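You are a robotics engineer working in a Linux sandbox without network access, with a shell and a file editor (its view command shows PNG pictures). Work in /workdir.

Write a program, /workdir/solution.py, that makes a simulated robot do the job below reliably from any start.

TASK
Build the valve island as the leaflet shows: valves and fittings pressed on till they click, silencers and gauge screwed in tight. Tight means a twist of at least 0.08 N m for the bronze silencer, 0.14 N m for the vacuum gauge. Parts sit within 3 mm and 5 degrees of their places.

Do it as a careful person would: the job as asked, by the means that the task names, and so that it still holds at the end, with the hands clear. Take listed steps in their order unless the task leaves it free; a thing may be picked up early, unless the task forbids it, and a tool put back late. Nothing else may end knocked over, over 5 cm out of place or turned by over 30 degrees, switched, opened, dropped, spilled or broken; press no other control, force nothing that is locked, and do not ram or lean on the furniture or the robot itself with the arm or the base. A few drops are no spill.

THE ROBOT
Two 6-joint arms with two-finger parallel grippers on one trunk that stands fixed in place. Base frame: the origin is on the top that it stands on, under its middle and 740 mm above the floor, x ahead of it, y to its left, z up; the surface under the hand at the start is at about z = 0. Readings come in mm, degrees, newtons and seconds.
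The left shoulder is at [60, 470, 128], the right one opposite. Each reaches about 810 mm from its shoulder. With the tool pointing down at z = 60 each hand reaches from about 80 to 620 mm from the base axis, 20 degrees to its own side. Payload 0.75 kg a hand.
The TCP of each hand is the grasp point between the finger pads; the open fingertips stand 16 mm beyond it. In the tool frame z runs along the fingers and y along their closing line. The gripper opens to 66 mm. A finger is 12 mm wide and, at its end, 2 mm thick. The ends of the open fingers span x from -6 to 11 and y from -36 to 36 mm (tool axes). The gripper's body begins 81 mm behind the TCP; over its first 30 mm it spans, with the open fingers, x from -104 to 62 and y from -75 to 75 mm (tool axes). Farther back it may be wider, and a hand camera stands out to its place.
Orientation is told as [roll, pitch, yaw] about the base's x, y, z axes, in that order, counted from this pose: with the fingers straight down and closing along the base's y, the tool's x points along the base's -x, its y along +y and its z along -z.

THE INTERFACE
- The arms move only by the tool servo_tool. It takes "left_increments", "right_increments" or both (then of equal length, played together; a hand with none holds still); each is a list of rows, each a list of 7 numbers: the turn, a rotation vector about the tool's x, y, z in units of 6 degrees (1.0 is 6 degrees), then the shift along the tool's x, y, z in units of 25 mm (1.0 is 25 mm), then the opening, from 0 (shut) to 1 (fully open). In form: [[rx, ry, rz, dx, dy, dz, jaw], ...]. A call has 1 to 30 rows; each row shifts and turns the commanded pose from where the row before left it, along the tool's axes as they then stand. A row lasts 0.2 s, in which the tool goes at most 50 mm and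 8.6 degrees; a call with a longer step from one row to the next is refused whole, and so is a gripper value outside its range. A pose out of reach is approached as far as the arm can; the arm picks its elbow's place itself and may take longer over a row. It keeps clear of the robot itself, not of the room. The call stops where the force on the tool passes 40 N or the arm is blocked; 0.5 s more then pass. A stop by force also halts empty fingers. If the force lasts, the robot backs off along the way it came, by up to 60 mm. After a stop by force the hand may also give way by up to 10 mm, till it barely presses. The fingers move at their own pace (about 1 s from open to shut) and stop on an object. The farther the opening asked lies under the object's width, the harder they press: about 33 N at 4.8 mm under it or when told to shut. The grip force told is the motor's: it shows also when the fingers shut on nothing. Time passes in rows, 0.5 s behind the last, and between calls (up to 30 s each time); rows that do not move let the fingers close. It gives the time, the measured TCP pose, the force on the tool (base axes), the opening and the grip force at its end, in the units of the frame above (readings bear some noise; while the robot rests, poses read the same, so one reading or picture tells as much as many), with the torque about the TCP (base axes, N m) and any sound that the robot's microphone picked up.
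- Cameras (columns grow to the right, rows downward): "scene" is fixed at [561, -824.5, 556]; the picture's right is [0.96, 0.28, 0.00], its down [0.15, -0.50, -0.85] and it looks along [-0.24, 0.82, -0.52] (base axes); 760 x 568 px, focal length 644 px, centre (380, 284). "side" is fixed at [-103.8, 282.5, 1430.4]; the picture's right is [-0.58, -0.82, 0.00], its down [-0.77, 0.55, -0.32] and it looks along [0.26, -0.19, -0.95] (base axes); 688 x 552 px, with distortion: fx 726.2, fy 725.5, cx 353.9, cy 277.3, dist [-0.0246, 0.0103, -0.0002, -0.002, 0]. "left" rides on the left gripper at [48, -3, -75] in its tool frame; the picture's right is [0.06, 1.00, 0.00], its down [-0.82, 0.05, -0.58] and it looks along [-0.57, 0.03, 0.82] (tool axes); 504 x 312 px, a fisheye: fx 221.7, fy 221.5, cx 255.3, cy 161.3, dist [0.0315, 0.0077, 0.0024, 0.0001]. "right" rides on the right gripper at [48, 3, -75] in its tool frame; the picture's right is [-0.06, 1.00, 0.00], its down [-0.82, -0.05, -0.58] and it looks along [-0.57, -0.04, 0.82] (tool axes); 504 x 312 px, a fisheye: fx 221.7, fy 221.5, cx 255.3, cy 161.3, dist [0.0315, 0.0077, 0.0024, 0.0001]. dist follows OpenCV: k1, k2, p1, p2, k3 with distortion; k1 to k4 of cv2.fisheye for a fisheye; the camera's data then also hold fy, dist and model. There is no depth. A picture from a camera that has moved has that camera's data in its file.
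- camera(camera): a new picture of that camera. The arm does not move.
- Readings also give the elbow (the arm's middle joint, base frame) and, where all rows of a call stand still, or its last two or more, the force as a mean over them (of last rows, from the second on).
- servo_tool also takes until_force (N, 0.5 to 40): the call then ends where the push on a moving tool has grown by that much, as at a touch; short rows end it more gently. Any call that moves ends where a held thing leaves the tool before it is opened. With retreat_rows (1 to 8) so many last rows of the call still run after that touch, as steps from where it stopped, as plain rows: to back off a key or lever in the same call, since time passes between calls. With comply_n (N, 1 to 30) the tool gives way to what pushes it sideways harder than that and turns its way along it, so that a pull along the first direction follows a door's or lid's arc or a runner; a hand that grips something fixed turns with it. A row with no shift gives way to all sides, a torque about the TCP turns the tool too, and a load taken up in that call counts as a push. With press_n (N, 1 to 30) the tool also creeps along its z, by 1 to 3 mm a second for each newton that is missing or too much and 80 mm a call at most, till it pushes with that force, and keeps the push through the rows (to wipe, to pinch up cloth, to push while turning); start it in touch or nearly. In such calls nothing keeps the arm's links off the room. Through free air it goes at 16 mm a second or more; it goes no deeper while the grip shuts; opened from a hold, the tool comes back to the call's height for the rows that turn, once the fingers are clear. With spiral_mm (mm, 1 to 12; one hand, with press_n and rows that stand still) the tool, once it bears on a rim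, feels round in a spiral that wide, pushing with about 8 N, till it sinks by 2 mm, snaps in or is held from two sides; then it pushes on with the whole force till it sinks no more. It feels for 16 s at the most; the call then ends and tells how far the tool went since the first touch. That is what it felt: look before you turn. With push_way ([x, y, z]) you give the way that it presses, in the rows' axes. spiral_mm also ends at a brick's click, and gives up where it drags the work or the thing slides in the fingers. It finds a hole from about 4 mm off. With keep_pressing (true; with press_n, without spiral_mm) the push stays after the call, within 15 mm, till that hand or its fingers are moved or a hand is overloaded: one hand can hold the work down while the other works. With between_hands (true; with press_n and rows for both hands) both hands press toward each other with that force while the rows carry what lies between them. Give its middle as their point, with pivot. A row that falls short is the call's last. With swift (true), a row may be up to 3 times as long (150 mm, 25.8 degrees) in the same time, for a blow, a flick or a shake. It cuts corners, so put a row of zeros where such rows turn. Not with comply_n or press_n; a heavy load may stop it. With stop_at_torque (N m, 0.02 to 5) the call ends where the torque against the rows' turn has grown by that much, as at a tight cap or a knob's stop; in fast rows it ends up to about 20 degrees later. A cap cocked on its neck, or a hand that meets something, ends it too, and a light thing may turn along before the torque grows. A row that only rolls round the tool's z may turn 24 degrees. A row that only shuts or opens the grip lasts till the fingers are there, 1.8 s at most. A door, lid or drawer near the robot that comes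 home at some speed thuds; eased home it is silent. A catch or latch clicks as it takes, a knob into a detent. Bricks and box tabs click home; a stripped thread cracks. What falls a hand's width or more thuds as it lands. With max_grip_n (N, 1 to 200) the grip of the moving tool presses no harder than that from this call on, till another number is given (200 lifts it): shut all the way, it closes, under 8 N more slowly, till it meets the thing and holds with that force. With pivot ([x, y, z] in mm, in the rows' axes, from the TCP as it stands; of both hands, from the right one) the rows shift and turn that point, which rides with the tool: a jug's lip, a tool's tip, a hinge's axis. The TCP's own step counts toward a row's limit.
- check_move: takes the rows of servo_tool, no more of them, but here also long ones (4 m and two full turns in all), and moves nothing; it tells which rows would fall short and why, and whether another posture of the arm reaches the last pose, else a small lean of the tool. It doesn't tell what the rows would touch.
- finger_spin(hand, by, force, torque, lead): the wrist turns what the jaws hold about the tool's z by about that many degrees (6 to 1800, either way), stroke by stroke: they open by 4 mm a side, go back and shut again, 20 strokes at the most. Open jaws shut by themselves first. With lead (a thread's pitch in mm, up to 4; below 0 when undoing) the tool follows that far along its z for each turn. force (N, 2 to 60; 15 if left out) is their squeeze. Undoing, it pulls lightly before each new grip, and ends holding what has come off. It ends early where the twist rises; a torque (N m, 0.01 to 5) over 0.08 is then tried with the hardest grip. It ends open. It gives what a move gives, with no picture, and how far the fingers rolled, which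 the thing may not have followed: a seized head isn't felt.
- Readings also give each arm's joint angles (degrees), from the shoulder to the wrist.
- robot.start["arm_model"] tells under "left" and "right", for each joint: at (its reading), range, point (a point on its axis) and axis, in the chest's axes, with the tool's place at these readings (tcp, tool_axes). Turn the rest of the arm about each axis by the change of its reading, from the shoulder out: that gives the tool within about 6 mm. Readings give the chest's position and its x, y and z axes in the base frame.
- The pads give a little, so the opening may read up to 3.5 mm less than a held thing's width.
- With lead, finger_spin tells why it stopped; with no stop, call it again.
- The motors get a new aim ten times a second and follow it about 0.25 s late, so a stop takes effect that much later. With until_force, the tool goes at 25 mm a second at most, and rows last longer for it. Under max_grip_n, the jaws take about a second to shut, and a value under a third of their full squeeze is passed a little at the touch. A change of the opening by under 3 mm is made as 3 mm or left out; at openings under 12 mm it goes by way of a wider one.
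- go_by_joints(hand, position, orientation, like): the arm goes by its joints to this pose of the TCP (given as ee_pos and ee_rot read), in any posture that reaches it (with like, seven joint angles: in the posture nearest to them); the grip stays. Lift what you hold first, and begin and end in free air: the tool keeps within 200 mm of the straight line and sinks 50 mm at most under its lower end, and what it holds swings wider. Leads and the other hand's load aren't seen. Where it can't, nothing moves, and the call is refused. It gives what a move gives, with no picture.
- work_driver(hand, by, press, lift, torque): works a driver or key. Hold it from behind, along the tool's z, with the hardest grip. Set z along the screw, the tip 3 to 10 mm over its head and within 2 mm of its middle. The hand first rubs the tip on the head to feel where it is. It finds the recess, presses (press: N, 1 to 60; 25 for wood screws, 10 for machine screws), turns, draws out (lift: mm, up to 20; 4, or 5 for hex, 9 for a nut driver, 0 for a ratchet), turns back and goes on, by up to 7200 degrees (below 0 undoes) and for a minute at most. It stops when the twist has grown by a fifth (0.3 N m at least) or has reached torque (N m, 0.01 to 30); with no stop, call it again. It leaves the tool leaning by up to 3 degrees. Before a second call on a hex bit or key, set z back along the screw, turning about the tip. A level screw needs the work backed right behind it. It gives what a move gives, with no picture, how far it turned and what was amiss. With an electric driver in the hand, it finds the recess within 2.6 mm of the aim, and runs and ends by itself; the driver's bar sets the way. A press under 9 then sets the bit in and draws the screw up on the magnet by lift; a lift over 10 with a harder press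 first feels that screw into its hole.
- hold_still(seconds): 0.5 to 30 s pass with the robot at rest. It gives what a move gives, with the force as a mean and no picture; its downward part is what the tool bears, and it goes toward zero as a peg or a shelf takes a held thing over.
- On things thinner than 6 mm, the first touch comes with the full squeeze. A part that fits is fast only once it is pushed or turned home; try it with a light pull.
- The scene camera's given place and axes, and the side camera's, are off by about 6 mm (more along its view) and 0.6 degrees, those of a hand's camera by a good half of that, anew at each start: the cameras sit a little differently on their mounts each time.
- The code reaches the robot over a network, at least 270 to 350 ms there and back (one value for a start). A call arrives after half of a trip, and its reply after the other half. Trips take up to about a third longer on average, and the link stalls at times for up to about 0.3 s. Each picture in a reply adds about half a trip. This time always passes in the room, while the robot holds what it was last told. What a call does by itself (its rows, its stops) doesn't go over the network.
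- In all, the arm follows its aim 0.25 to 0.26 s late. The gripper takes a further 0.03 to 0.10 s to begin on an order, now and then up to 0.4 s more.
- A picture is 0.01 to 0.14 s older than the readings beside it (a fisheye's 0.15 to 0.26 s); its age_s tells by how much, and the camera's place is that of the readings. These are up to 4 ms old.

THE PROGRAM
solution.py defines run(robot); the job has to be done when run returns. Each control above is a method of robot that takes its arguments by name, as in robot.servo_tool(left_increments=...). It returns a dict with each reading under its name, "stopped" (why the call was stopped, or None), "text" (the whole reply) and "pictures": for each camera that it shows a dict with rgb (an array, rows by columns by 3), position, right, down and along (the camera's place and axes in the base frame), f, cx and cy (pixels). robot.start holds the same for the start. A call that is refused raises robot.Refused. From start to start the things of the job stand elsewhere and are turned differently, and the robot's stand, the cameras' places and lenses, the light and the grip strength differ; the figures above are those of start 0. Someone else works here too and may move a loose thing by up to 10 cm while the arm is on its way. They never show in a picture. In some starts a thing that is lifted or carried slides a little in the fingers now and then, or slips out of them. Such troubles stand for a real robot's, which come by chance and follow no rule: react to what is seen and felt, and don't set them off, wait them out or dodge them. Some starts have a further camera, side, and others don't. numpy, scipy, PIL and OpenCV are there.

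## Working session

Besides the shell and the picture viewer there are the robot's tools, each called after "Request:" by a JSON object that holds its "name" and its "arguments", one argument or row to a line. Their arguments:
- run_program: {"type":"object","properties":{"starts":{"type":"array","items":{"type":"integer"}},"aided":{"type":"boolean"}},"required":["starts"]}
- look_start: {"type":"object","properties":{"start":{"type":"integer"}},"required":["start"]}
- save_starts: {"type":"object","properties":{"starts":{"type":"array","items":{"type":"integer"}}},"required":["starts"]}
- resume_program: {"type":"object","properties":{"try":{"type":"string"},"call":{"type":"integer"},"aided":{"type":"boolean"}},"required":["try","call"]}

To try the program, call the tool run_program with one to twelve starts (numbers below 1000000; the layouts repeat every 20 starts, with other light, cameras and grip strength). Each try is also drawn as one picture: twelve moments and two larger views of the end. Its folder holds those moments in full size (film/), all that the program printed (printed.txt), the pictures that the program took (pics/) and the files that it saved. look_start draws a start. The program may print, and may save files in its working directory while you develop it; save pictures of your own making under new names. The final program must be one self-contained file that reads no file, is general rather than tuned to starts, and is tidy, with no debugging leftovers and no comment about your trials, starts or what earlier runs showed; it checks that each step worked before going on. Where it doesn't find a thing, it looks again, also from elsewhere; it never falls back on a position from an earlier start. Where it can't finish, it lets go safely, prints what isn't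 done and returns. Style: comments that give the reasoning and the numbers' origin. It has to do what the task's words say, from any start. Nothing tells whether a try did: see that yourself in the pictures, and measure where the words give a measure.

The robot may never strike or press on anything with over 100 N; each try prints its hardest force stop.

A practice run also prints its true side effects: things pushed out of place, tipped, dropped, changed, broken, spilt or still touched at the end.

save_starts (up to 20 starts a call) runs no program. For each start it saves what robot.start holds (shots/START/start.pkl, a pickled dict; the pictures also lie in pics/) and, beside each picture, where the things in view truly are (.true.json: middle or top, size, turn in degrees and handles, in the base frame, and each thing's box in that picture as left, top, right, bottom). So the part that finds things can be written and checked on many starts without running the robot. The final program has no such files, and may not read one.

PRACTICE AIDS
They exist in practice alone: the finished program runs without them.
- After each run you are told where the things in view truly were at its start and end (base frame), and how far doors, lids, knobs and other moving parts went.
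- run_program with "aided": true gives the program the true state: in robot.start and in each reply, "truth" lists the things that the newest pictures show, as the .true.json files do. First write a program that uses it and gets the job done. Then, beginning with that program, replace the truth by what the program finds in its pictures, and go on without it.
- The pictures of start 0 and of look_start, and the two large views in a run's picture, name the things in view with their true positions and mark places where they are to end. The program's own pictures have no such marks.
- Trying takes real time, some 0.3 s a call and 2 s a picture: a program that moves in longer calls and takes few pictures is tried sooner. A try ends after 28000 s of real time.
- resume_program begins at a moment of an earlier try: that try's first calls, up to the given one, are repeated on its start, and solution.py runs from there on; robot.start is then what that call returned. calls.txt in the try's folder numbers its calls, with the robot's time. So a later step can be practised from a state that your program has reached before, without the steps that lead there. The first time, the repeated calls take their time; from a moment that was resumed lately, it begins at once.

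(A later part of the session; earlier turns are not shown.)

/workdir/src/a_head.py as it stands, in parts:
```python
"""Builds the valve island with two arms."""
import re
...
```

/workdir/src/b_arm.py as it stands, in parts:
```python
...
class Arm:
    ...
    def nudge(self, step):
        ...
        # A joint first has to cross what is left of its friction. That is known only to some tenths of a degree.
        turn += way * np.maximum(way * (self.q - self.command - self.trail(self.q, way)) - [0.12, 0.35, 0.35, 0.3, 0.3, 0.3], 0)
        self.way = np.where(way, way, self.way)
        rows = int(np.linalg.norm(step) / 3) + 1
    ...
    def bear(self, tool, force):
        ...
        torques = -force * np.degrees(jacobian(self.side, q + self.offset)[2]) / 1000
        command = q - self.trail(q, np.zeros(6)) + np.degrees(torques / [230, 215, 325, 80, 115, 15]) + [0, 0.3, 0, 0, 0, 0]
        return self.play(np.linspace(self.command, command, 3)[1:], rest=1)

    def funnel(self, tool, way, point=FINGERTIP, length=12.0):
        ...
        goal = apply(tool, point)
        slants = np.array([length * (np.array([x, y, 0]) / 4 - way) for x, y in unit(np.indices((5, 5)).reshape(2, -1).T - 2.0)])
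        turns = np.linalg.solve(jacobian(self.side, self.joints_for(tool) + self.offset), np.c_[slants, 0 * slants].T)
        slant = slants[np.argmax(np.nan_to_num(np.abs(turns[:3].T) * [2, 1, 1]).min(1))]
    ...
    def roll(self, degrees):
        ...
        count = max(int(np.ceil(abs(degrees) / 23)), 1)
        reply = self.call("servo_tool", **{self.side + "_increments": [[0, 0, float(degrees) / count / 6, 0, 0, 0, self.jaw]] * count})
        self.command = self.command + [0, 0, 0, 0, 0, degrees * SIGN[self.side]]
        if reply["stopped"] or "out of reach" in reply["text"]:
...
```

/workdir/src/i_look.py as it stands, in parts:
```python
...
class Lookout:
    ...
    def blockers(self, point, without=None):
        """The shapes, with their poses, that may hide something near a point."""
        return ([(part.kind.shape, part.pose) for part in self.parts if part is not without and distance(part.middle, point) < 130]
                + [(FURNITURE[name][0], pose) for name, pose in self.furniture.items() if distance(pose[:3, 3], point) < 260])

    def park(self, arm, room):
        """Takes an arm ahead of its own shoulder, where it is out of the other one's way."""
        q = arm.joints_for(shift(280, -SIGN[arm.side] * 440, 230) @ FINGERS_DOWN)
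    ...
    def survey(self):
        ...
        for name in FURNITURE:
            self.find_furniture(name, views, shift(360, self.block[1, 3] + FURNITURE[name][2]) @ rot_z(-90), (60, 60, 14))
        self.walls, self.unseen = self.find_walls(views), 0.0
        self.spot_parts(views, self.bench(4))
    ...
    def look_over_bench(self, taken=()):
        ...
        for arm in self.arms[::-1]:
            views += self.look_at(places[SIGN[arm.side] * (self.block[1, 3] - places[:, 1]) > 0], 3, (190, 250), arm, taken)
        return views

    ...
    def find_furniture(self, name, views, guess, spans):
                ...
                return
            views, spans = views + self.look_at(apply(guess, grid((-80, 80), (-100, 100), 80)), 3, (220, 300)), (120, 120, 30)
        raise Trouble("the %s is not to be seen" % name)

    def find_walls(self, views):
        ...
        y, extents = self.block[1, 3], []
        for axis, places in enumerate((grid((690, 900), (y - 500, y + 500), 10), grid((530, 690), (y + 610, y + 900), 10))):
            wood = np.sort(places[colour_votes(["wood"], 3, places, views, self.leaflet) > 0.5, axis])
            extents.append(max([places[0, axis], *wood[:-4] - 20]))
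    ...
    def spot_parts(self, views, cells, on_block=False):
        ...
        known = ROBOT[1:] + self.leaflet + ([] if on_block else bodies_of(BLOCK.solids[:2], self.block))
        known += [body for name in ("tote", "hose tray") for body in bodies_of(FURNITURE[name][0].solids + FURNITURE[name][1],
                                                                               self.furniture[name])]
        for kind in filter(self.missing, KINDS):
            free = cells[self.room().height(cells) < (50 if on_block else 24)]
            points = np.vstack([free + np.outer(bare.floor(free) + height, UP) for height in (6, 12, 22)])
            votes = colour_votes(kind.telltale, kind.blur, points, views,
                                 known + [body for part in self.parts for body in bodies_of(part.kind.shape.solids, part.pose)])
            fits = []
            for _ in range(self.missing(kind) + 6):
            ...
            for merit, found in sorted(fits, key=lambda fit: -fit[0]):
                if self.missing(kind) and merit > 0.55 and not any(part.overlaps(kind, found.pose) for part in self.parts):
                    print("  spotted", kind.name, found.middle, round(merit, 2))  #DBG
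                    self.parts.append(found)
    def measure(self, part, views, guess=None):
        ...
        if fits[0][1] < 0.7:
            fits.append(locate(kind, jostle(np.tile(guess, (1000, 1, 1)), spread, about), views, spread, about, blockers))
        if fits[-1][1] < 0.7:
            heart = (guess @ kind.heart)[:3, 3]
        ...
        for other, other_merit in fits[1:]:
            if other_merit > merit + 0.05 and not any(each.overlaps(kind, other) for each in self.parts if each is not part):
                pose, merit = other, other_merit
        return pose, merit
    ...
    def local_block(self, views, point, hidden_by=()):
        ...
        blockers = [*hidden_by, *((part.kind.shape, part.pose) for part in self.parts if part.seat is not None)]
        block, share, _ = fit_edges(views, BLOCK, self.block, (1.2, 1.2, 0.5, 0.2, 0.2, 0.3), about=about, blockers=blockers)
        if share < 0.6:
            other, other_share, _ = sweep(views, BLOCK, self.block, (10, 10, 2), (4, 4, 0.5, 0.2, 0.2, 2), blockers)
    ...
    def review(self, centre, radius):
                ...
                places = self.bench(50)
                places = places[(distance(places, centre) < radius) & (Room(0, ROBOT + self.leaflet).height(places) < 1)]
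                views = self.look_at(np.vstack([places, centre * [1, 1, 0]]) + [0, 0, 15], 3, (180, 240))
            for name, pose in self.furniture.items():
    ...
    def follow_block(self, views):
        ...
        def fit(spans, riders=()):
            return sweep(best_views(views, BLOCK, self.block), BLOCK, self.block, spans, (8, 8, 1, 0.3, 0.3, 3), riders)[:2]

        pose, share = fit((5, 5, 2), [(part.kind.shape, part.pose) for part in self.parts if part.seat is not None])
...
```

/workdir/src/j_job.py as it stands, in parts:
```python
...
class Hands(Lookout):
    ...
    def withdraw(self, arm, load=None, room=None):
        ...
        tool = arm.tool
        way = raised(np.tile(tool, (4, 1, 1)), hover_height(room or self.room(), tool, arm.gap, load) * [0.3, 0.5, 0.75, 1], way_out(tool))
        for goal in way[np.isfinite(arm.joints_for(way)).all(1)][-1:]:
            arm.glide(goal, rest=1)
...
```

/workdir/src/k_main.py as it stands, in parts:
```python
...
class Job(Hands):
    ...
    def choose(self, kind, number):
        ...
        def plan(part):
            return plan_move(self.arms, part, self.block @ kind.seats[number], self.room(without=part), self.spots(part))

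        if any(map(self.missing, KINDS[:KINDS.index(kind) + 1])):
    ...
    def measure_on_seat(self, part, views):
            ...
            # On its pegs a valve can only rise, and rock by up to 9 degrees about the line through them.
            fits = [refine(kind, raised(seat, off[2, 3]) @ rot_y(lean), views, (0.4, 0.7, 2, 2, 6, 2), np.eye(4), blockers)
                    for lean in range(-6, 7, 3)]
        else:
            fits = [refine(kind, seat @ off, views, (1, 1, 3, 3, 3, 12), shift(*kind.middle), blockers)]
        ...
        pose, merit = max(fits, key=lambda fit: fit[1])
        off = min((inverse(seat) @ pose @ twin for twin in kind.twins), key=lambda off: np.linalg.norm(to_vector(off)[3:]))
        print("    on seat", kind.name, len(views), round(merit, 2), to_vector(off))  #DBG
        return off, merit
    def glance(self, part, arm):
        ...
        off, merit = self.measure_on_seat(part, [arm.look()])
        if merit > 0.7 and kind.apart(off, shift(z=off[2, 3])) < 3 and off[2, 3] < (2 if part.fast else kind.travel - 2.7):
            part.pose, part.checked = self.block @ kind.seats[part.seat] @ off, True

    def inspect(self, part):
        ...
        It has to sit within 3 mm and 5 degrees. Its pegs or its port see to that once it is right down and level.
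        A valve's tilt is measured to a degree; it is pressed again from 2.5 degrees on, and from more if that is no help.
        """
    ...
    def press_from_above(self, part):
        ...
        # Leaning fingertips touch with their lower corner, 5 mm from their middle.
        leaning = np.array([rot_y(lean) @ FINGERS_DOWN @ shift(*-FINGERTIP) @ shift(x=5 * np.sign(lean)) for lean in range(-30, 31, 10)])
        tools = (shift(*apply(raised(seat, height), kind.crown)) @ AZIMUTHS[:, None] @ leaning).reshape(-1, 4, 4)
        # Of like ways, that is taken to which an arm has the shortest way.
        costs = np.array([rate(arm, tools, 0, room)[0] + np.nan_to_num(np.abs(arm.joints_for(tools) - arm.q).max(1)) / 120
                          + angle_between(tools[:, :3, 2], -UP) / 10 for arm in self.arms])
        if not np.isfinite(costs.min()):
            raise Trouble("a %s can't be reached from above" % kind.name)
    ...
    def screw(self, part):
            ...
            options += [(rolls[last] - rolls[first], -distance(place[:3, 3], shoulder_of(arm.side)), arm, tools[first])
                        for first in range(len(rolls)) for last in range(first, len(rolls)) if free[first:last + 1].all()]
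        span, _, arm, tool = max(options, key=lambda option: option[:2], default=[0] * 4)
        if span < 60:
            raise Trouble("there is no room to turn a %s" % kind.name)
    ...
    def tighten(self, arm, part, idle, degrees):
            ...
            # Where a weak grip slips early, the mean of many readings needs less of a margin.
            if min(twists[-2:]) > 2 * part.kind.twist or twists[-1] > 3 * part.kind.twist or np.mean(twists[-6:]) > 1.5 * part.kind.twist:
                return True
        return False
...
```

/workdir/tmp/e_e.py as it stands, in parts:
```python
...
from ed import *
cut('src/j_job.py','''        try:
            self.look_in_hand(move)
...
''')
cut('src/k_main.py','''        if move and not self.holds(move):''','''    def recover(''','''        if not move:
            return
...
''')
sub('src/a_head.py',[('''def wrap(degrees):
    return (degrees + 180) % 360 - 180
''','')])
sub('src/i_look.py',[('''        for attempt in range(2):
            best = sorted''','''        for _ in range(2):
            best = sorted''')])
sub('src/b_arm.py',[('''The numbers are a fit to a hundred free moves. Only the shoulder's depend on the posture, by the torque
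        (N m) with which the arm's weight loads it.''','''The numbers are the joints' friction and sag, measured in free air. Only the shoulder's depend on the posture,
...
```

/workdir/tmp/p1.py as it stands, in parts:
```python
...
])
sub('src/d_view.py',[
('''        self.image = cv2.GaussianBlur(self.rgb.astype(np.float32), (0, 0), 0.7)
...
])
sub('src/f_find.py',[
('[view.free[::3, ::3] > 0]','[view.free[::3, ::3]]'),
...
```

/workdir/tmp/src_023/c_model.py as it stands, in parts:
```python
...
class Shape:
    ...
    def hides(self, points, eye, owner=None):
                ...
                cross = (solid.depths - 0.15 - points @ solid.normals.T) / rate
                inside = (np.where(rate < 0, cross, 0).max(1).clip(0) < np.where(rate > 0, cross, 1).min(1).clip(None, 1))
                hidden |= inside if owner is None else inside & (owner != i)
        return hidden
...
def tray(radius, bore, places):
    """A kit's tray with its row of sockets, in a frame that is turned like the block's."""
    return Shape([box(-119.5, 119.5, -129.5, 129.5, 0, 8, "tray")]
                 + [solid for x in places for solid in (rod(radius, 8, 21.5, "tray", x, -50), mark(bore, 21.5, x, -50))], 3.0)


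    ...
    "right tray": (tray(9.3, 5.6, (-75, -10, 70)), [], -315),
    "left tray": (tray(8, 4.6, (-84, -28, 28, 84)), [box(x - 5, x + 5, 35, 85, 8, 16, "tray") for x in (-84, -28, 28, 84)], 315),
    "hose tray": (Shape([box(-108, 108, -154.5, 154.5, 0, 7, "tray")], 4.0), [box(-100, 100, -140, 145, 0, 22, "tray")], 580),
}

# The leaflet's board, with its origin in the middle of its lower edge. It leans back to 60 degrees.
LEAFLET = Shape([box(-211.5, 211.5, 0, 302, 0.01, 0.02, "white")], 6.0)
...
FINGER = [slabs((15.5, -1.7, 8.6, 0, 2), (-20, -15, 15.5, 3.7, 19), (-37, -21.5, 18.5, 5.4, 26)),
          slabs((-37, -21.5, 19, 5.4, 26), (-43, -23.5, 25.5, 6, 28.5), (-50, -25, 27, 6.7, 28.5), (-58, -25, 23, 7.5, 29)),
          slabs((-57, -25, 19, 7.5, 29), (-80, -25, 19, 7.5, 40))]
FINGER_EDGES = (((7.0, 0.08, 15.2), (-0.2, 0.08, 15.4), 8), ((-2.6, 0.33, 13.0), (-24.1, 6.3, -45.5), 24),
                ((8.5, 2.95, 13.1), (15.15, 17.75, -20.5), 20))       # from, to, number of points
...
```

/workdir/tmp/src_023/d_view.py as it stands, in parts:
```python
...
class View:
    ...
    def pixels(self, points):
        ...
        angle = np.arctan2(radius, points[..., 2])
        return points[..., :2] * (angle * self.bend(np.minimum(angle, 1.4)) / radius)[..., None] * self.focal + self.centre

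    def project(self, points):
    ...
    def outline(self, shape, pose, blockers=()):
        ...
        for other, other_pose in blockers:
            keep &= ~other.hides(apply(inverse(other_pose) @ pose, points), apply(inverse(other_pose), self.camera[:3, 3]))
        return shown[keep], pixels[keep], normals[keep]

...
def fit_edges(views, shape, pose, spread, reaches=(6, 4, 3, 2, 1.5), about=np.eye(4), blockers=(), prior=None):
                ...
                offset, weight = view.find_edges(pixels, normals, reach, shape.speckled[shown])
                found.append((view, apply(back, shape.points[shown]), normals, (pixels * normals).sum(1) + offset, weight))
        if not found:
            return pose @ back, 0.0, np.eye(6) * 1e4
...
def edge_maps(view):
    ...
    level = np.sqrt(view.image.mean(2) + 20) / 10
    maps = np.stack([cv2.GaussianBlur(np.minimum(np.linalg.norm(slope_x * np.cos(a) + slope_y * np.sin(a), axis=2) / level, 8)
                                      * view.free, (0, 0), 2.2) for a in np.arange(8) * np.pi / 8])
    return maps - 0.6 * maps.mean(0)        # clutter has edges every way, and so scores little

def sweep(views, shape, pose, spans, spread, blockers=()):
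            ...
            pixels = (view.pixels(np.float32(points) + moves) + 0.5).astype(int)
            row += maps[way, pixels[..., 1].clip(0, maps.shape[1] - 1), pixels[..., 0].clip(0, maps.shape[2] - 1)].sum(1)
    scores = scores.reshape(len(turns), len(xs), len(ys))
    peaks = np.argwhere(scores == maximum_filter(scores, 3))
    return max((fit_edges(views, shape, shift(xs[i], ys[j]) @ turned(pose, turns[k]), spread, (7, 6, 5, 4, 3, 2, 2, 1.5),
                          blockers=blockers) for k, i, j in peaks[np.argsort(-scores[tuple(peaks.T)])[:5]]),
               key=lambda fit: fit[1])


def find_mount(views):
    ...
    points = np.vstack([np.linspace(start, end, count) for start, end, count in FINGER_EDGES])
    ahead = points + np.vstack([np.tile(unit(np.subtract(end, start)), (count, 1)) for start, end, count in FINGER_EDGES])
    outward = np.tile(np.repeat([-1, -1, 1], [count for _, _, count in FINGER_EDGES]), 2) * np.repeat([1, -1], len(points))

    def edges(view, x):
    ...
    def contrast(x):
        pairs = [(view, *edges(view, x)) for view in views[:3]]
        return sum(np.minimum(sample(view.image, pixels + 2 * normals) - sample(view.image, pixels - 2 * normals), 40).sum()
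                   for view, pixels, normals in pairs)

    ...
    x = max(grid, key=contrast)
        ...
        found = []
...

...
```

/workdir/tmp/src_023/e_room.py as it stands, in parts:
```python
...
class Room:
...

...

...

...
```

```bash
cd /workdir && rm -rf tmp/src_pre && cp -r src tmp/src_pre && cat > tmp/e_f.py <<'E'
import sys; sys.path.insert(0,'tmp')
from ed import *
sub('src/b_arm.py',[
('''        turn += way * np.maximum(way * (self.q - self.command - self.trail(self.q, way)) - [0.12, 0.35, 0.35, 0.3, 0.3, 0.3], 0)
''','''        slack = way * (self.q - self.command - self.trail(self.q, way))
        turn += way * np.maximum(slack - [0.12, 0.35, 0.35, 0.3, 0.3, 0.3], 0)
'''),
('''        command = q - self.trail(q, np.zeros(6)) + np.degrees(torques / [230, 215, 325, 80, 115, 15]) + [0, 0.3, 0, 0, 0, 0]
''','''        wound = np.degrees(torques / [230, 215, 325, 80, 115, 15]) + [0, 0.3, 0, 0, 0, 0]
        command = q - self.trail(q, np.zeros(6)) + wound
'''),
('''        slants = np.array([length * (np.array([x, y, 0]) / 4 - way) for x, y in unit(np.indices((5, 5)).reshape(2, -1).T - 2.0)])
''','''        sides = unit(np.indices((5, 5)).reshape(2, -1).T - 2.0)
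        slants = np.array([length * (np.array([x, y, 0]) / 4 - way) for x, y in sides])
'''),
('''        reply = self.call("servo_tool", **{self.side + "_increments": [[0, 0, float(degrees) / count / 6, 0, 0, 0, self.jaw]] * count})
''','''        rows = [[0, 0, float(degrees) / count / 6, 0, 0, 0, self.jaw]] * count
        reply = self.call("servo_tool", **{self.side + "_increments": rows})
'''),
])
sub('src/c_model.py',[
('''                inside = (np.where(rate < 0, cross, 0).max(1).clip(0) < np.where(rate > 0, cross, 1).min(1).clip(None, 1))
''','''                entry, leaving = np.where(rate < 0, cross, 0).max(1), np.where(rate > 0, cross, 1).min(1)
                inside = entry.clip(0) < leaving.clip(None, 1)
'''),
('''    return Shape([box(-119.5, 119.5, -129.5, 129.5, 0, 8, "tray")]
                 + [solid for x in places for solid in (rod(radius, 8, 21.5, "tray", x, -50), mark(bore, 21.5, x, -50))], 3.0)
''','''    sockets = [solid for x in places for solid in (rod(radius, 8, 21.5, "tray", x, -50), mark(bore, 21.5, x, -50))]
    return Shape([box(-119.5, 119.5, -129.5, 129.5, 0, 8, "tray")] + sockets, 3.0)
'''),
('''    "left tray": (tray(8, 4.6, (-84, -28, 28, 84)), [box(x - 5, x + 5, 35, 85, 8, 16, "tray") for x in (-84, -28, 28, 84)], 315),
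    "hose tray": (Shape([box(-108, 108, -154.5, 154.5, 0, 7, "tray")], 4.0), [box(-100, 100, -140, 145, 0, 22, "tray")], 580),
''','''    "left tray": (tray(8, 4.6, (-84, -28, 28, 84)),
                  [box(x - 5, x + 5, 35, 85, 8, 16, "tray") for x in (-84, -28, 28, 84)], 315),
    "hose tray": (Shape([box(-108, 108, -154.5, 154.5, 0, 7, "tray")], 4.0),
                  [box(-100, 100, -140, 145, 0, 22, "tray")], 580),
'''),
('''(-43, -23.5, 25.5, 6, 28.5), (-50, -25, 27, 6.7, 28.5), (-58, -25, 23, 7.5, 29)),
''','''(-43, -23.5, 25.5, 6, 28.5), (-50, -25, 27, 6.7, 28.5),
                (-58, -25, 23, 7.5, 29)),
'''),
])
sub('src/d_view.py',[
('''        return points[..., :2] * (angle * self.bend(np.minimum(angle, 1.4)) / radius)[..., None] * self.focal + self.centre
''','''        scale = angle * self.bend(np.minimum(angle, 1.4)) / radius
        return points[..., :2] * scale[..., None] * self.focal + self.centre
'''),
('''            keep &= ~other.hides(apply(inverse(other_pose) @ pose, points), apply(inverse(other_pose), self.camera[:3, 3]))
''','''            to_other = inverse(other_pose)
            keep &= ~other.hides(apply(to_other @ pose, points), apply(to_other, self.camera[:3, 3]))
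'''),
('''                found.append((view, apply(back, shape.points[shown]), normals, (pixels * normals).sum(1) + offset, weight))
''','''                goal = (pixels * normals).sum(1) + offset
                found.append((view, apply(back, shape.points[shown]), normals, goal, weight))
'''),
('''    maps = np.stack([cv2.GaussianBlur(np.minimum(np.linalg.norm(slope_x * np.cos(a) + slope_y * np.sin(a), axis=2) / level, 8)
                                      * view.free, (0, 0), 2.2) for a in np.arange(8) * np.pi / 8])
''','''    slopes = (np.linalg.norm(slope_x * np.cos(a) + slope_y * np.sin(a), axis=2) for a in np.arange(8) * np.pi / 8)
    maps = np.stack([cv2.GaussianBlur(np.minimum(slope / level, 8) * view.free, (0, 0), 2.2) for slope in slopes])
'''),
('''            row += maps[way, pixels[..., 1].clip(0, maps.shape[1] - 1), pixels[..., 0].clip(0, maps.shape[2] - 1)].sum(1)
''','''            row += maps[way, pixels[..., 1].clip(0, maps.shape[1] - 1),
                        pixels[..., 0].clip(0, maps.shape[2] - 1)].sum(1)
'''),
('''    return max((fit_edges(views, shape, shift(xs[i], ys[j]) @ turned(pose, turns[k]), spread, (7, 6, 5, 4, 3, 2, 2, 1.5),
                          blockers=blockers) for k, i, j in peaks[np.argsort(-scores[tuple(peaks.T)])[:5]]),
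               key=lambda fit: fit[1])
''','''    guesses = [shift(xs[i], ys[j]) @ turned(pose, turns[k])
               for k, i, j in peaks[np.argsort(-scores[tuple(peaks.T)])[:5]]]
    return max((fit_edges(views, shape, guess, spread, (7, 6, 5, 4, 3, 2, 2, 1.5), blockers=blockers)
                for guess in guesses), key=lambda fit: fit[1])
'''),
('''    ahead = points + np.vstack([np.tile(unit(np.subtract(end, start)), (count, 1)) for start, end, count in FINGER_EDGES])
    outward = np.tile(np.repeat([-1, -1, 1], [count for _, _, count in FINGER_EDGES]), 2) * np.repeat([1, -1], len(points))
''','''    counts = [count for _, _, count in FINGER_EDGES]
    ahead = points + np.repeat([unit(np.subtract(end, start)) for start, end, _ in FINGER_EDGES], counts, 0)
    outward = np.tile(np.repeat([-1, -1, 1], counts), 2) * np.repeat([1, -1], len(points))
'''),
('''        return sum(np.minimum(sample(view.image, pixels + 2 * normals) - sample(view.image, pixels - 2 * normals), 40).sum()
                   for view, pixels, normals in pairs)
''','''        rises = [sample(view.image, pixels + 2 * normals) - sample(view.image, pixels - 2 * normals)
                 for view, pixels, normals in pairs]
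        return sum(np.minimum(rise, 40).sum() for rise in rises)
'''),
('''    grid = [np.r_[dx, dy, dz, 0, 0, 0] for dx in np.arange(-6, 7) for dy in np.arange(-6, 7, 1.5) for dz in (-4, 0, 4)]
    x = max(grid, key=contrast)
''','''    # The camera sits within 6 mm of where it is said to.
    x = max((np.r_[dx, dy, dz, 0, 0, 0] for dx in np.arange(-6, 7) for dy in np.arange(-6, 7, 1.5)
             for dz in (-4, 0, 4)), key=contrast)
'''),
('''        return np.concatenate([to_vector(shift(*-FINGERTIP) @ state[arm][1] @ inverse(arm.finger_mount) @ shift(*FINGERTIP))
                               / [0.3, 0.15, 0.5, 0.3, 0.6, 0.3] for arm in arms])
''','''        offs = [shift(*-FINGERTIP) @ state[arm][1] @ inverse(arm.finger_mount) @ shift(*FINGERTIP) for arm in arms]
        return np.concatenate([to_vector(off) / [0.3, 0.15, 0.5, 0.3, 0.6, 0.3] for off in offs])
'''),
('''    spread = np.tile([1.5, 1, 1, 3, 3, 3, 4, 4, 4, 0.35, 0.35, 0.35], len(arms))
''','''    # What the robot's description allows for: joints off by some degrees, a camera by 4 mm and 0.35 degrees.
    spread = np.tile([1.5, 1, 1, 3, 3, 3, 4, 4, 4, 0.35, 0.35, 0.35], len(arms))
'''),
])
sub('src/e_room.py',[
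('''    # Margins (mm): of the fingers sideways and downward, then of the rest of the hand. The least lets a fingertip graze.
''','''    # Margins (mm): of the fingers sideways and downward, then of the rest of the hand. The least lets a fingertip
    # graze. Long moves stray by up to a centimetre, and so keep the widest.
'''),
('''        i, j = (np.clip((points[..., k] - self.CORNER[k]) / self.CELL + 0.5, 0, self.CELLS[k] - 1).astype(int) for k in (0, 1))
''','''        i, j = (np.clip((points[..., k] - self.CORNER[k]) / self.CELL + 0.5, 0, self.CELLS[k] - 1).astype(int)
                for k in (0, 1))
'''),
('''"""How deep a resting body's points seem to lie in what bears it: the calibration errs by up to 3 mm in height."""''',
 '''"""How deep a resting body's points seem to lie in what bears it. Measured heights err by up to 3 mm."""'''),
('''        knee = shoulder_of(arm.side) + 300 * np.stack([np.sin(lean) * np.cos(waist), np.sin(lean) * np.sin(waist), np.cos(lean)], -1)
''','''        upper_arm = np.stack([np.sin(lean) * np.cos(waist), np.sin(lean) * np.sin(waist), np.cos(lean)], -1)
        knee = shoulder_of(arm.side) + 300 * upper_arm
'''),
('''            return self.knee_is_free(arm, path[2:-2]).all() and all(self.clear(tools, gap, margins, load).all() for gap in gaps)
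''','''            return (self.knee_is_free(arm, path[2:-2]).all()
                    and all(self.clear(tools, gap, margins, load).all() for gap in gaps))
'''),
('''        detours = (arm.q + goal) / 2 + np.random.default_rng(0).normal([0, -15, 0, 0, 0, 0], [20, 15, 20, 20, 15, 50], (200, 6))
''','''        detours = np.random.default_rng(0).normal([0, -15, 0, 0, 0, 0], [20, 15, 20, 20, 15, 50], (200, 6))
        detours += (arm.q + goal) / 2
'''),
('''            for (first, last), by in [(pair, []) for pair in lifts] + [(pair, [q]) for pair in lifts[:1] for q in detours]:
''','''            options = [(pair, []) for pair in lifts] + [(pair, [q]) for pair in lifts[:1] for q in detours]
            for (first, last), by in options:
'''),
('''        tools[:, :3, 3] = (aims - (cameras[:, :3, :3] @ rays[..., None])[..., 0] * random.uniform(*distances, (tries, 1))
                           - cameras[:, :3, 3])
''','''        rays = (cameras[:, :3, :3] @ rays[..., None])[..., 0]
        tools[:, :3, 3] = aims - rays * random.uniform(*distances, (tries, 1)) - cameras[:, :3, 3]
'''),
('''        q, cameras = q[good], np.array([view.camera for view in taken] + list(tools[good] @ arm.mount)).reshape(-1, 4, 4)
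''','''        q = q[good]
        cameras = np.array([view.camera for view in taken] + list(tools[good] @ arm.mount)).reshape(-1, 4, 4)
'''),
('''        shown = ((local[..., 1] < -0.08) & (local[..., 1] > -0.55) & (local[..., 2] > 0.68) & (unit(sights)[..., 2] < -0.6)
                 & (np.linalg.norm(sights, axis=2) < 1.3 * distances[1]) & self.in_sight(cameras[:, :3, 3], targets))
''','''        # A target counts as shown if it lies above the fingers, well inside the picture, and is seen from steeply above.
        shown = ((local[..., 1] < -0.08) & (local[..., 1] > -0.55) & (local[..., 2] > 0.68)
                 & (unit(sights)[..., 2] < -0.6) & (np.linalg.norm(sights, axis=2) < 1.3 * distances[1])
                 & self.in_sight(cameras[:, :3, 3], targets))
'''),
])
sub('src/f_find.py',[
('''        odds = np.array([(1 + (((values - np.float32(mean)) / np.float32(spread)) ** 2).sum(2) / 8) ** -6 / np.prod(spread)
                         for mean, spread in COLOURS.values()])
''','''        # Student's distribution, whose long tails allow for shadows and highlights.
        odds = np.array([(1 + (((values - np.float32(mean)) / np.float32(spread)) ** 2).sum(2) / 8) ** -6
                         / np.prod(spread) for mean, spread in COLOURS.values()])
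'''),
('''        chances["metal"] = 0.5 + 0.3 * (chances["white"] + chances["bronze"]) - 0.2 * (chances["tray"] + chances["wood"])
''','''        chances["metal"] = (0.5 + 0.3 * (chances["white"] + chances["bronze"])
                            - 0.2 * (chances["tray"] + chances["wood"]))
'''),
('''    return total / max(len(views), 1) / (areas.sum() / 4)       # on average a body shows a quarter of its surface's area
''','''    return total / max(len(views), 1) / (areas.sum() / 4)       # on average a body shows a quarter of its surface
'''),
('''    pose, share, _ = max((fit_edges(views, kind.shape, pose @ rot_z(spin), spread, (5, 4, 3, 2, 1.5), rot_z(-spin) @ about,
                                    blockers) for spin in kind.spins), key=lambda fit: fit[1])
''','''    fits = [fit_edges(views, kind.shape, pose @ rot_z(spin), spread, (5, 4, 3, 2, 1.5), rot_z(-spin) @ about, blockers)
            for spin in kind.spins]
    pose, share, _ = max(fits, key=lambda fit: fit[1])
'''),
])
sub('src/g_kind.py',[
('''    def __init__(self, name, shape, holds, seats, travel, rests, telltale, blur, heart,
                 is_round=False, twins=(np.eye(4),), spins=(0,), perches=(), squeeze=200, drop=0.0, crown=None, twist=0.0, clutch=0):
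''','''    def __init__(self, name, shape, holds, seats, travel, rests, telltale, blur, heart, crown, is_round=False,
                 twins=(np.eye(4),), spins=(0,), perches=(), squeeze=200, drop=0.0, twist=0.0, clutch=0):
'''),
('''        self.twins, self.spins = np.array(twins), spins       # turns that leave it as it was; those that a hexagon needs
''','''        self.twins = np.array(twins)        # turns that leave it as it was
        self.spins = spins                  # turns about its axis from which a fit catches its hexagon
'''),
('''        self.patches = np.float32(points), np.float32(normals), np.array([LAYERS.index(c) for c in colours]), np.float32(areas)
''','''        layers = np.array([LAYERS.index(colour) for colour in colours])
        self.patches = np.float32(points), np.float32(normals), layers, np.float32(areas)
'''),
('''        rows = [(grip(point''','''        # A shallow grip costs more, and so does fitting a part with a tool that leans far.
        rows = [(grip(point'''),
('''        # The camera, at (48, 0, -75) in the tool's frame, can't tell a round part's tilt from within 15 degrees of its axis.
        self.fitting_costs = self.fitting_costs + 3 * is_round * (unit((self.grips @ [48, 0, -75, 1])[:, :3] - self.middle)[:, 2] > 0.966)
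''','''        # The camera, at (48, 0, -75) in the tool's frame, can't tell a round part's tilt from along its axis.
        end_on = angle_between((self.grips @ [48, 0, -75, 1])[:, :3] - self.middle, UP) < 15
        self.fitting_costs = self.fitting_costs + 3 * is_round * end_on
'''),
])
cut('src/g_kind.py','# A seal is so thin','KINDS = (SEALS','''# A seal is so thin that its grips count from the lower corner of the 10.3 mm wide fingertips. It is gripped lightly,
# so that it keeps its shape, and falls the last bit down its pegs.
SEALS = Kind("valve seal", SEAL,
             holds=[((0, 0, low + 5.15 * abs(np.sin(np.radians(lean)))), closing, width, [lean], [0],
                     0.2 * (low + 1.5), 0)
                    for low in (0.9, -1.5) for closing, width in (("x", 24), ("y", 56)) for lean in range(-50, 51, 10)],
             seats=[(x, 18, BLOCK_TOP) for x in STATIONS[::-1]], travel=15, rests=[np.eye(4)],
             telltale=["seal"], blur=12, heart=2, crown=(0, 0, 3.7), squeeze=12, drop=3.0,
             twins=[SEAL_MIDDLE @ rot_z(a) @ rot_y(b) @ inverse(SEAL_MIDDLE) for a in (0, 180) for b in (0, 180)])
# Grips along z serve only to get a part out of a tight place. None of a valve's comes near its blue button.
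# The higher up a part is gripped, the sooner it swivels in the fingers when it is pushed.
VALVES = Kind("solenoid valve", VALVE,
              holds=[((0, 0, 20), "y", 56, LEANS, (3, 7), 0, 0),
                     ((0, 6, 22), "x", 22, LEANS, (3, 7), 0, 0),
                     ((0, 0, 9), "y", 56, LEANS[np.abs(LEANS) > 45], (3, 7), 1.5, 0),
                     ((0, 15.2, 40), "y", 25, LEANS, (3, 7), 2, 20),
                     ((0, 15.2, 26.7), "z", 53.5, LEANS[np.abs(LEANS) > 50], (3, 7), 1, 0)],
              seats=[(x, 18, BLOCK_TOP + 4) for x in STATIONS], travel=11,
              rests=[np.eye(4), shift(z=11) @ rot_y(90), shift(z=11) @ rot_y(-90)],
              telltale=["white", "black"], blur=14, heart=21, crown=(0, 9, 53.5))
FITTINGS = Kind("push-in fitting", FITTING,
                holds=[((0, 0, 10), "y", 16, LEANS, (2, 4), 0, 0),
                       ((0, 0, 5.7), "z", 30, [0], (1.5, 3.5), 1, 0)],
                seats=[(x, FITTING_ROW, BLOCK_TOP) for x in STATIONS[::-1]], travel=10, rests=[shift(z=8) @ rot_y(90)],
                telltale=["blue"], blur=4, heart=19, crown=(0, 0, 20.8), is_round=True)
# The twists are the task's. The clutches slip at a little more than that.
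SILENCERS = Kind("bronze silencer", SILENCER,
                 holds=[((0, 0, 18), "y", 19, LEANS, (1.5, 3, 5), 0, 0),
                        ((0, 0, 25), "y", 19, LEANS, (1.5, 3, 5), 0.2, 0.5),
                        ((0, 0, 32), "y", 19, LEANS, (3, 5), 1, 2),
                        ((0, 0, 15), "z", 46, [0], (1.5, 4), 1, 0)],
                 seats=[(x, y, BLOCK_TOP) for x, y in SILENCER_PORTS], travel=8, rests=[shift(z=10) @ rot_y(90)],
                 telltale=["bronze", "brass"], blur=8, heart=18, crown=(0, 0, 37.8), is_round=True,
                 spins=(0, 20, 40), twist=0.08, clutch=14)
GAUGES = Kind("vacuum gauge", GAUGE,
              holds=[((0, 0, 24), "y", 42, LEANS, (3, 6), 0, 0),
                     ((0, 0, 13.1), "z", 42, [0], (1.5, 4), 2, 0)],
              seats=[(*GAUGE_PORT, BLOCK_TOP)], travel=8, rests=[shift(z=21) @ rot_y(90)],
              telltale=["white", "black", "bronze", "tote"], blur=12, heart=26, crown=(0, 0, 34), is_round=True,
              spins=(0, 30), perches=[shift(z=8), shift(z=34) @ rot_y(180)], twist=0.14, clutch=10)
''')
sub('src/h_plan.py',[
('''            + np.maximum(q[..., 4] - 112, 0) / 8 + np.maximum(30 - q[..., 4], 0) / 8 + (q[..., 3] / 80) ** 2 + (q[..., 5] / 160) ** 4)
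''','''            + np.maximum(q[..., 4] - 112, 0) / 8 + np.maximum(30 - q[..., 4], 0) / 8
            + (q[..., 3] / 80) ** 2 + (q[..., 5] / 160) ** 4)
'''),
('''    return [kind.tidy(shift(*spot) @ rot_z(yaw) @ rest) for spot in spots for rest in kind.rests for yaw in range(0, 360, 30)]
''','''    return [kind.tidy(shift(*spot) @ rot_z(yaw) @ rest)
            for spot in spots for rest in kind.rests for yaw in range(0, 360, 30)]
'''),
('''        cost, grades = rate(self.arm, raised(np.array(goals)[:, None] @ np.linalg.inv(helds), kind.drop), self.width, room,
                            kind.travel + 18 if self.to_seat else 25)
''','''        tools = raised(np.array(goals)[:, None] @ np.linalg.inv(helds), kind.drop)
        cost, grades = rate(self.arm, tools, self.width, room, kind.travel + 18 if self.to_seat else 25)
'''),
('''        nodes += [node(seat @ twin, kind.drop, kind.travel + 18, kind.fitting_costs) for twin in kind.twins if twin[2, 2] > 0]
''','''        nodes += [node(seat @ twin, kind.drop, kind.travel + 18, kind.fitting_costs)
                  for twin in kind.twins if twin[2, 2] > 0]
'''),
])
sub('src/i_look.py',[
('''        return ([(part.kind.shape, part.pose) for part in self.parts if part is not without and distance(part.middle, point) < 130]
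                + [(FURNITURE[name][0], pose) for name, pose in self.furniture.items() if distance(pose[:3, 3], point) < 260])
''','''        return ([(part.kind.shape, part.pose) for part in self.parts
                 if part is not without and distance(part.middle, point) < 130]
                + [(FURNITURE[name][0], pose) for name, pose in self.furniture.items()
                   if distance(pose[:3, 3], point) < 260])
'''),
('''            self.find_furniture(name, views, shift(360, self.block[1, 3] + FURNITURE[name][2]) @ rot_z(-90), (60, 60, 14))
''','''            guess = shift(360, self.block[1, 3] + FURNITURE[name][2]) @ rot_z(-90)
            self.find_furniture(name, views, guess, (60, 60, 14))
'''),
('''            views += self.look_at(places[SIGN[arm.side] * (self.block[1, 3] - places[:, 1]) > 0], 3, (190, 250), arm, taken)
''','''            own_side = places[SIGN[arm.side] * (self.block[1, 3] - places[:, 1]) > 0]
            views += self.look_at(own_side, 3, (190, 250), arm, taken)
'''),
('''            views, spans = views + self.look_at(apply(guess, grid((-80, 80), (-100, 100), 80)), 3, (220, 300)), (120, 120, 30)
''','''            views = views + self.look_at(apply(guess, grid((-80, 80), (-100, 100), 80)), 3, (220, 300))
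            spans = 120, 120, 30
'''),
('''        for axis, places in enumerate((grid((690, 900), (y - 500, y + 500), 10), grid((530, 690), (y + 610, y + 900), 10))):
''','''        ahead, left = grid((690, 900), (y - 500, y + 500), 10), grid((530, 690), (y + 610, y + 900), 10)
        for axis, places in enumerate((ahead, left)):
'''),
('''        known += [body for name in ("tote", "hose tray") for body in bodies_of(FURNITURE[name][0].solids + FURNITURE[name][1],
                                                                               self.furniture[name])]
''','''        for name in ("tote", "hose tray"):
            known += bodies_of(FURNITURE[name][0].solids + FURNITURE[name][1], self.furniture[name])
'''),
('''            votes = colour_votes(kind.telltale, kind.blur, points, views,
                                 known + [body for part in self.parts for body in bodies_of(part.kind.shape.solids, part.pose)])
''','''            spotted = [body for part in self.parts for body in bodies_of(part.kind.shape.solids, part.pose)]
            votes = colour_votes(kind.telltale, kind.blur, points, views, known + spotted)
'''),
('''                if self.missing(kind) and merit > 0.55 and not any(part.overlaps(kind, found.pose) for part in self.parts):
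''','''                taken = any(part.overlaps(kind, found.pose) for part in self.parts)
                if self.missing(kind) and merit > 0.55 and not taken:
'''),
('''            fits.append(locate(kind, jostle(np.tile(guess, (1000, 1, 1)), spread, about), views, spread, about, blockers))
''','''            guesses = jostle(np.tile(guess, (1000, 1, 1)), spread, about)
            fits.append(locate(kind, guesses, views, spread, about, blockers))
'''),
('''            if other_merit > merit + 0.05 and not any(each.overlaps(kind, other) for each in self.parts if each is not part):
''','''            taken = any(each.overlaps(kind, other) for each in self.parts if each is not part)
            if other_merit > merit + 0.05 and not taken:
'''),
('''        block, share, _ = fit_edges(views, BLOCK, self.block, (1.2, 1.2, 0.5, 0.2, 0.2, 0.3), about=about, blockers=blockers)
''','''        spread = 1.2, 1.2, 0.5, 0.2, 0.2, 0.3       # what is left of the calibration's error
        block, share, _ = fit_edges(views, BLOCK, self.block, spread, about=about, blockers=blockers)
'''),
('''                places = places[(distance(places, centre) < radius) & (Room(0, ROBOT + self.leaflet).height(places) < 1)]
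''','''                places = places[distance(places, centre) < radius]
                places = places[Room(0, ROBOT + self.leaflet).height(places) < 1]
'''),
('''            return sweep(best_views(views, BLOCK, self.block), BLOCK, self.block, spans, (8, 8, 1, 0.3, 0.3, 3), riders)[:2]
''','''            best = best_views(views, BLOCK, self.block)
            return sweep(best, BLOCK, self.block, spans, (8, 8, 1, 0.3, 0.3, 3), riders)[:2]
'''),
])
sub('src/j_job.py',[
('''        way = raised(np.tile(tool, (4, 1, 1)), hover_height(room or self.room(), tool, arm.gap, load) * [0.3, 0.5, 0.75, 1], way_out(tool))
''','''        heights = hover_height(room or self.room(), tool, arm.gap, load) * [0.3, 0.5, 0.75, 1]
        way = raised(np.tile(tool, (4, 1, 1)), heights, way_out(tool))
'''),
])
sub('src/k_main.py',[
('''            return plan_move(self.arms, part, self.block @ kind.seats[number], self.room(without=part), self.spots(part))
''','''            seat = self.block @ kind.seats[number]
            return plan_move(self.arms, part, seat, self.room(without=part), self.spots(part))
'''),
('''            fits = [refine(kind, raised(seat, off[2, 3]) @ rot_y(lean), views, (0.4, 0.7, 2, 2, 6, 2), np.eye(4), blockers)
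                    for lean in range(-6, 7, 3)]
''','''            guesses = [raised(seat, off[2, 3]) @ rot_y(lean) for lean in range(-6, 7, 3)]
            fits = [refine(kind, guess, views, (0.4, 0.7, 2, 2, 6, 2), np.eye(4), blockers) for guess in guesses]
'''),
('''        off = min((inverse(seat) @ pose @ twin for twin in kind.twins), key=lambda off: np.linalg.norm(to_vector(off)[3:]))
''','''        off = min(inverse(seat) @ pose @ kind.twins, key=lambda off: np.linalg.norm(to_vector(off)[3:]))
'''),
('''        if merit > 0.7 and kind.apart(off, shift(z=off[2, 3])) < 3 and off[2, 3] < (2 if part.fast else kind.travel - 2.7):
''','''        height = off[2, 3]
        if merit > 0.7 and kind.apart(off, shift(z=height)) < 3 and height < (2 if part.fast else kind.travel - 2.7):
'''),
('''it is pressed again from 2.5 degrees on, and from more if that is no help.''','''it is pressed again from 2.5 degrees on, or more if that is no help.'''),
('''        leaning = np.array([rot_y(lean) @ FINGERS_DOWN @ shift(*-FINGERTIP) @ shift(x=5 * np.sign(lean)) for lean in range(-30, 31, 10)])
''','''        leaning = np.array([rot_y(lean) @ FINGERS_DOWN @ shift(*-FINGERTIP) @ shift(x=5 * np.sign(lean))
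                            for lean in range(-30, 31, 10)])
'''),
('''        costs = np.array([rate(arm, tools, 0, room)[0] + np.nan_to_num(np.abs(arm.joints_for(tools) - arm.q).max(1)) / 120
                          + angle_between(tools[:, :3, 2], -UP) / 10 for arm in self.arms])
''','''        costs = np.array([rate(arm, tools, 0, room)[0] + angle_between(tools[:, :3, 2], -UP) / 10
                          + np.nan_to_num(np.abs(arm.joints_for(tools) - arm.q).max(1)) / 120 for arm in self.arms])
'''),
('''                        for first in range(len(rolls)) for last in range(first, len(rolls)) if free[first:last + 1].all()]
''','''                        for first in range(len(rolls)) for last in range(first, len(rolls))
                        if free[first:last + 1].all()]
'''),
('''            if min(twists[-2:]) > 2 * part.kind.twist or twists[-1] > 3 * part.kind.twist or np.mean(twists[-6:]) > 1.5 * part.kind.twist:
''','''            if max(twists[-1] / 3, min(twists[-2:]) / 2, np.mean(twists[-6:]) / 1.5) > part.kind.twist:
'''),
])
sub('src/a_head.py',[('''"""Builds the valve island with two arms."""''','''"""Builds the valve island with two arms: seals, valves, fittings, silencers and gauge, in the leaflet's order.

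The arms' readings are off by more than the parts' play, so the arms are first calibrated on pictures of the manifold
block. All things are then found by fitting their shapes to the hand cameras' pictures. A part is measured where it
lies, again in the hand and once more on its seat; one that lies badly is first put down on the bench and gripped anew.
Push fits are pressed till they click, and threads are turned till the wrist reads well over the twist that is asked.
After any trouble the hands are emptied, the place is looked at anew and the step is planned afresh.
"""''')])
E
python3 tmp/e_f.py && ./build.sh && awk 'length>120{print FNR": "length": "$0}' solution.py | cut -c1-150; wc solution.py
```

```text
1080: 121:         # A target counts as shown if it lies above the fingers, well inside the picture, and is seen from steeply above.
  2339  16153 127065 solution.py
```

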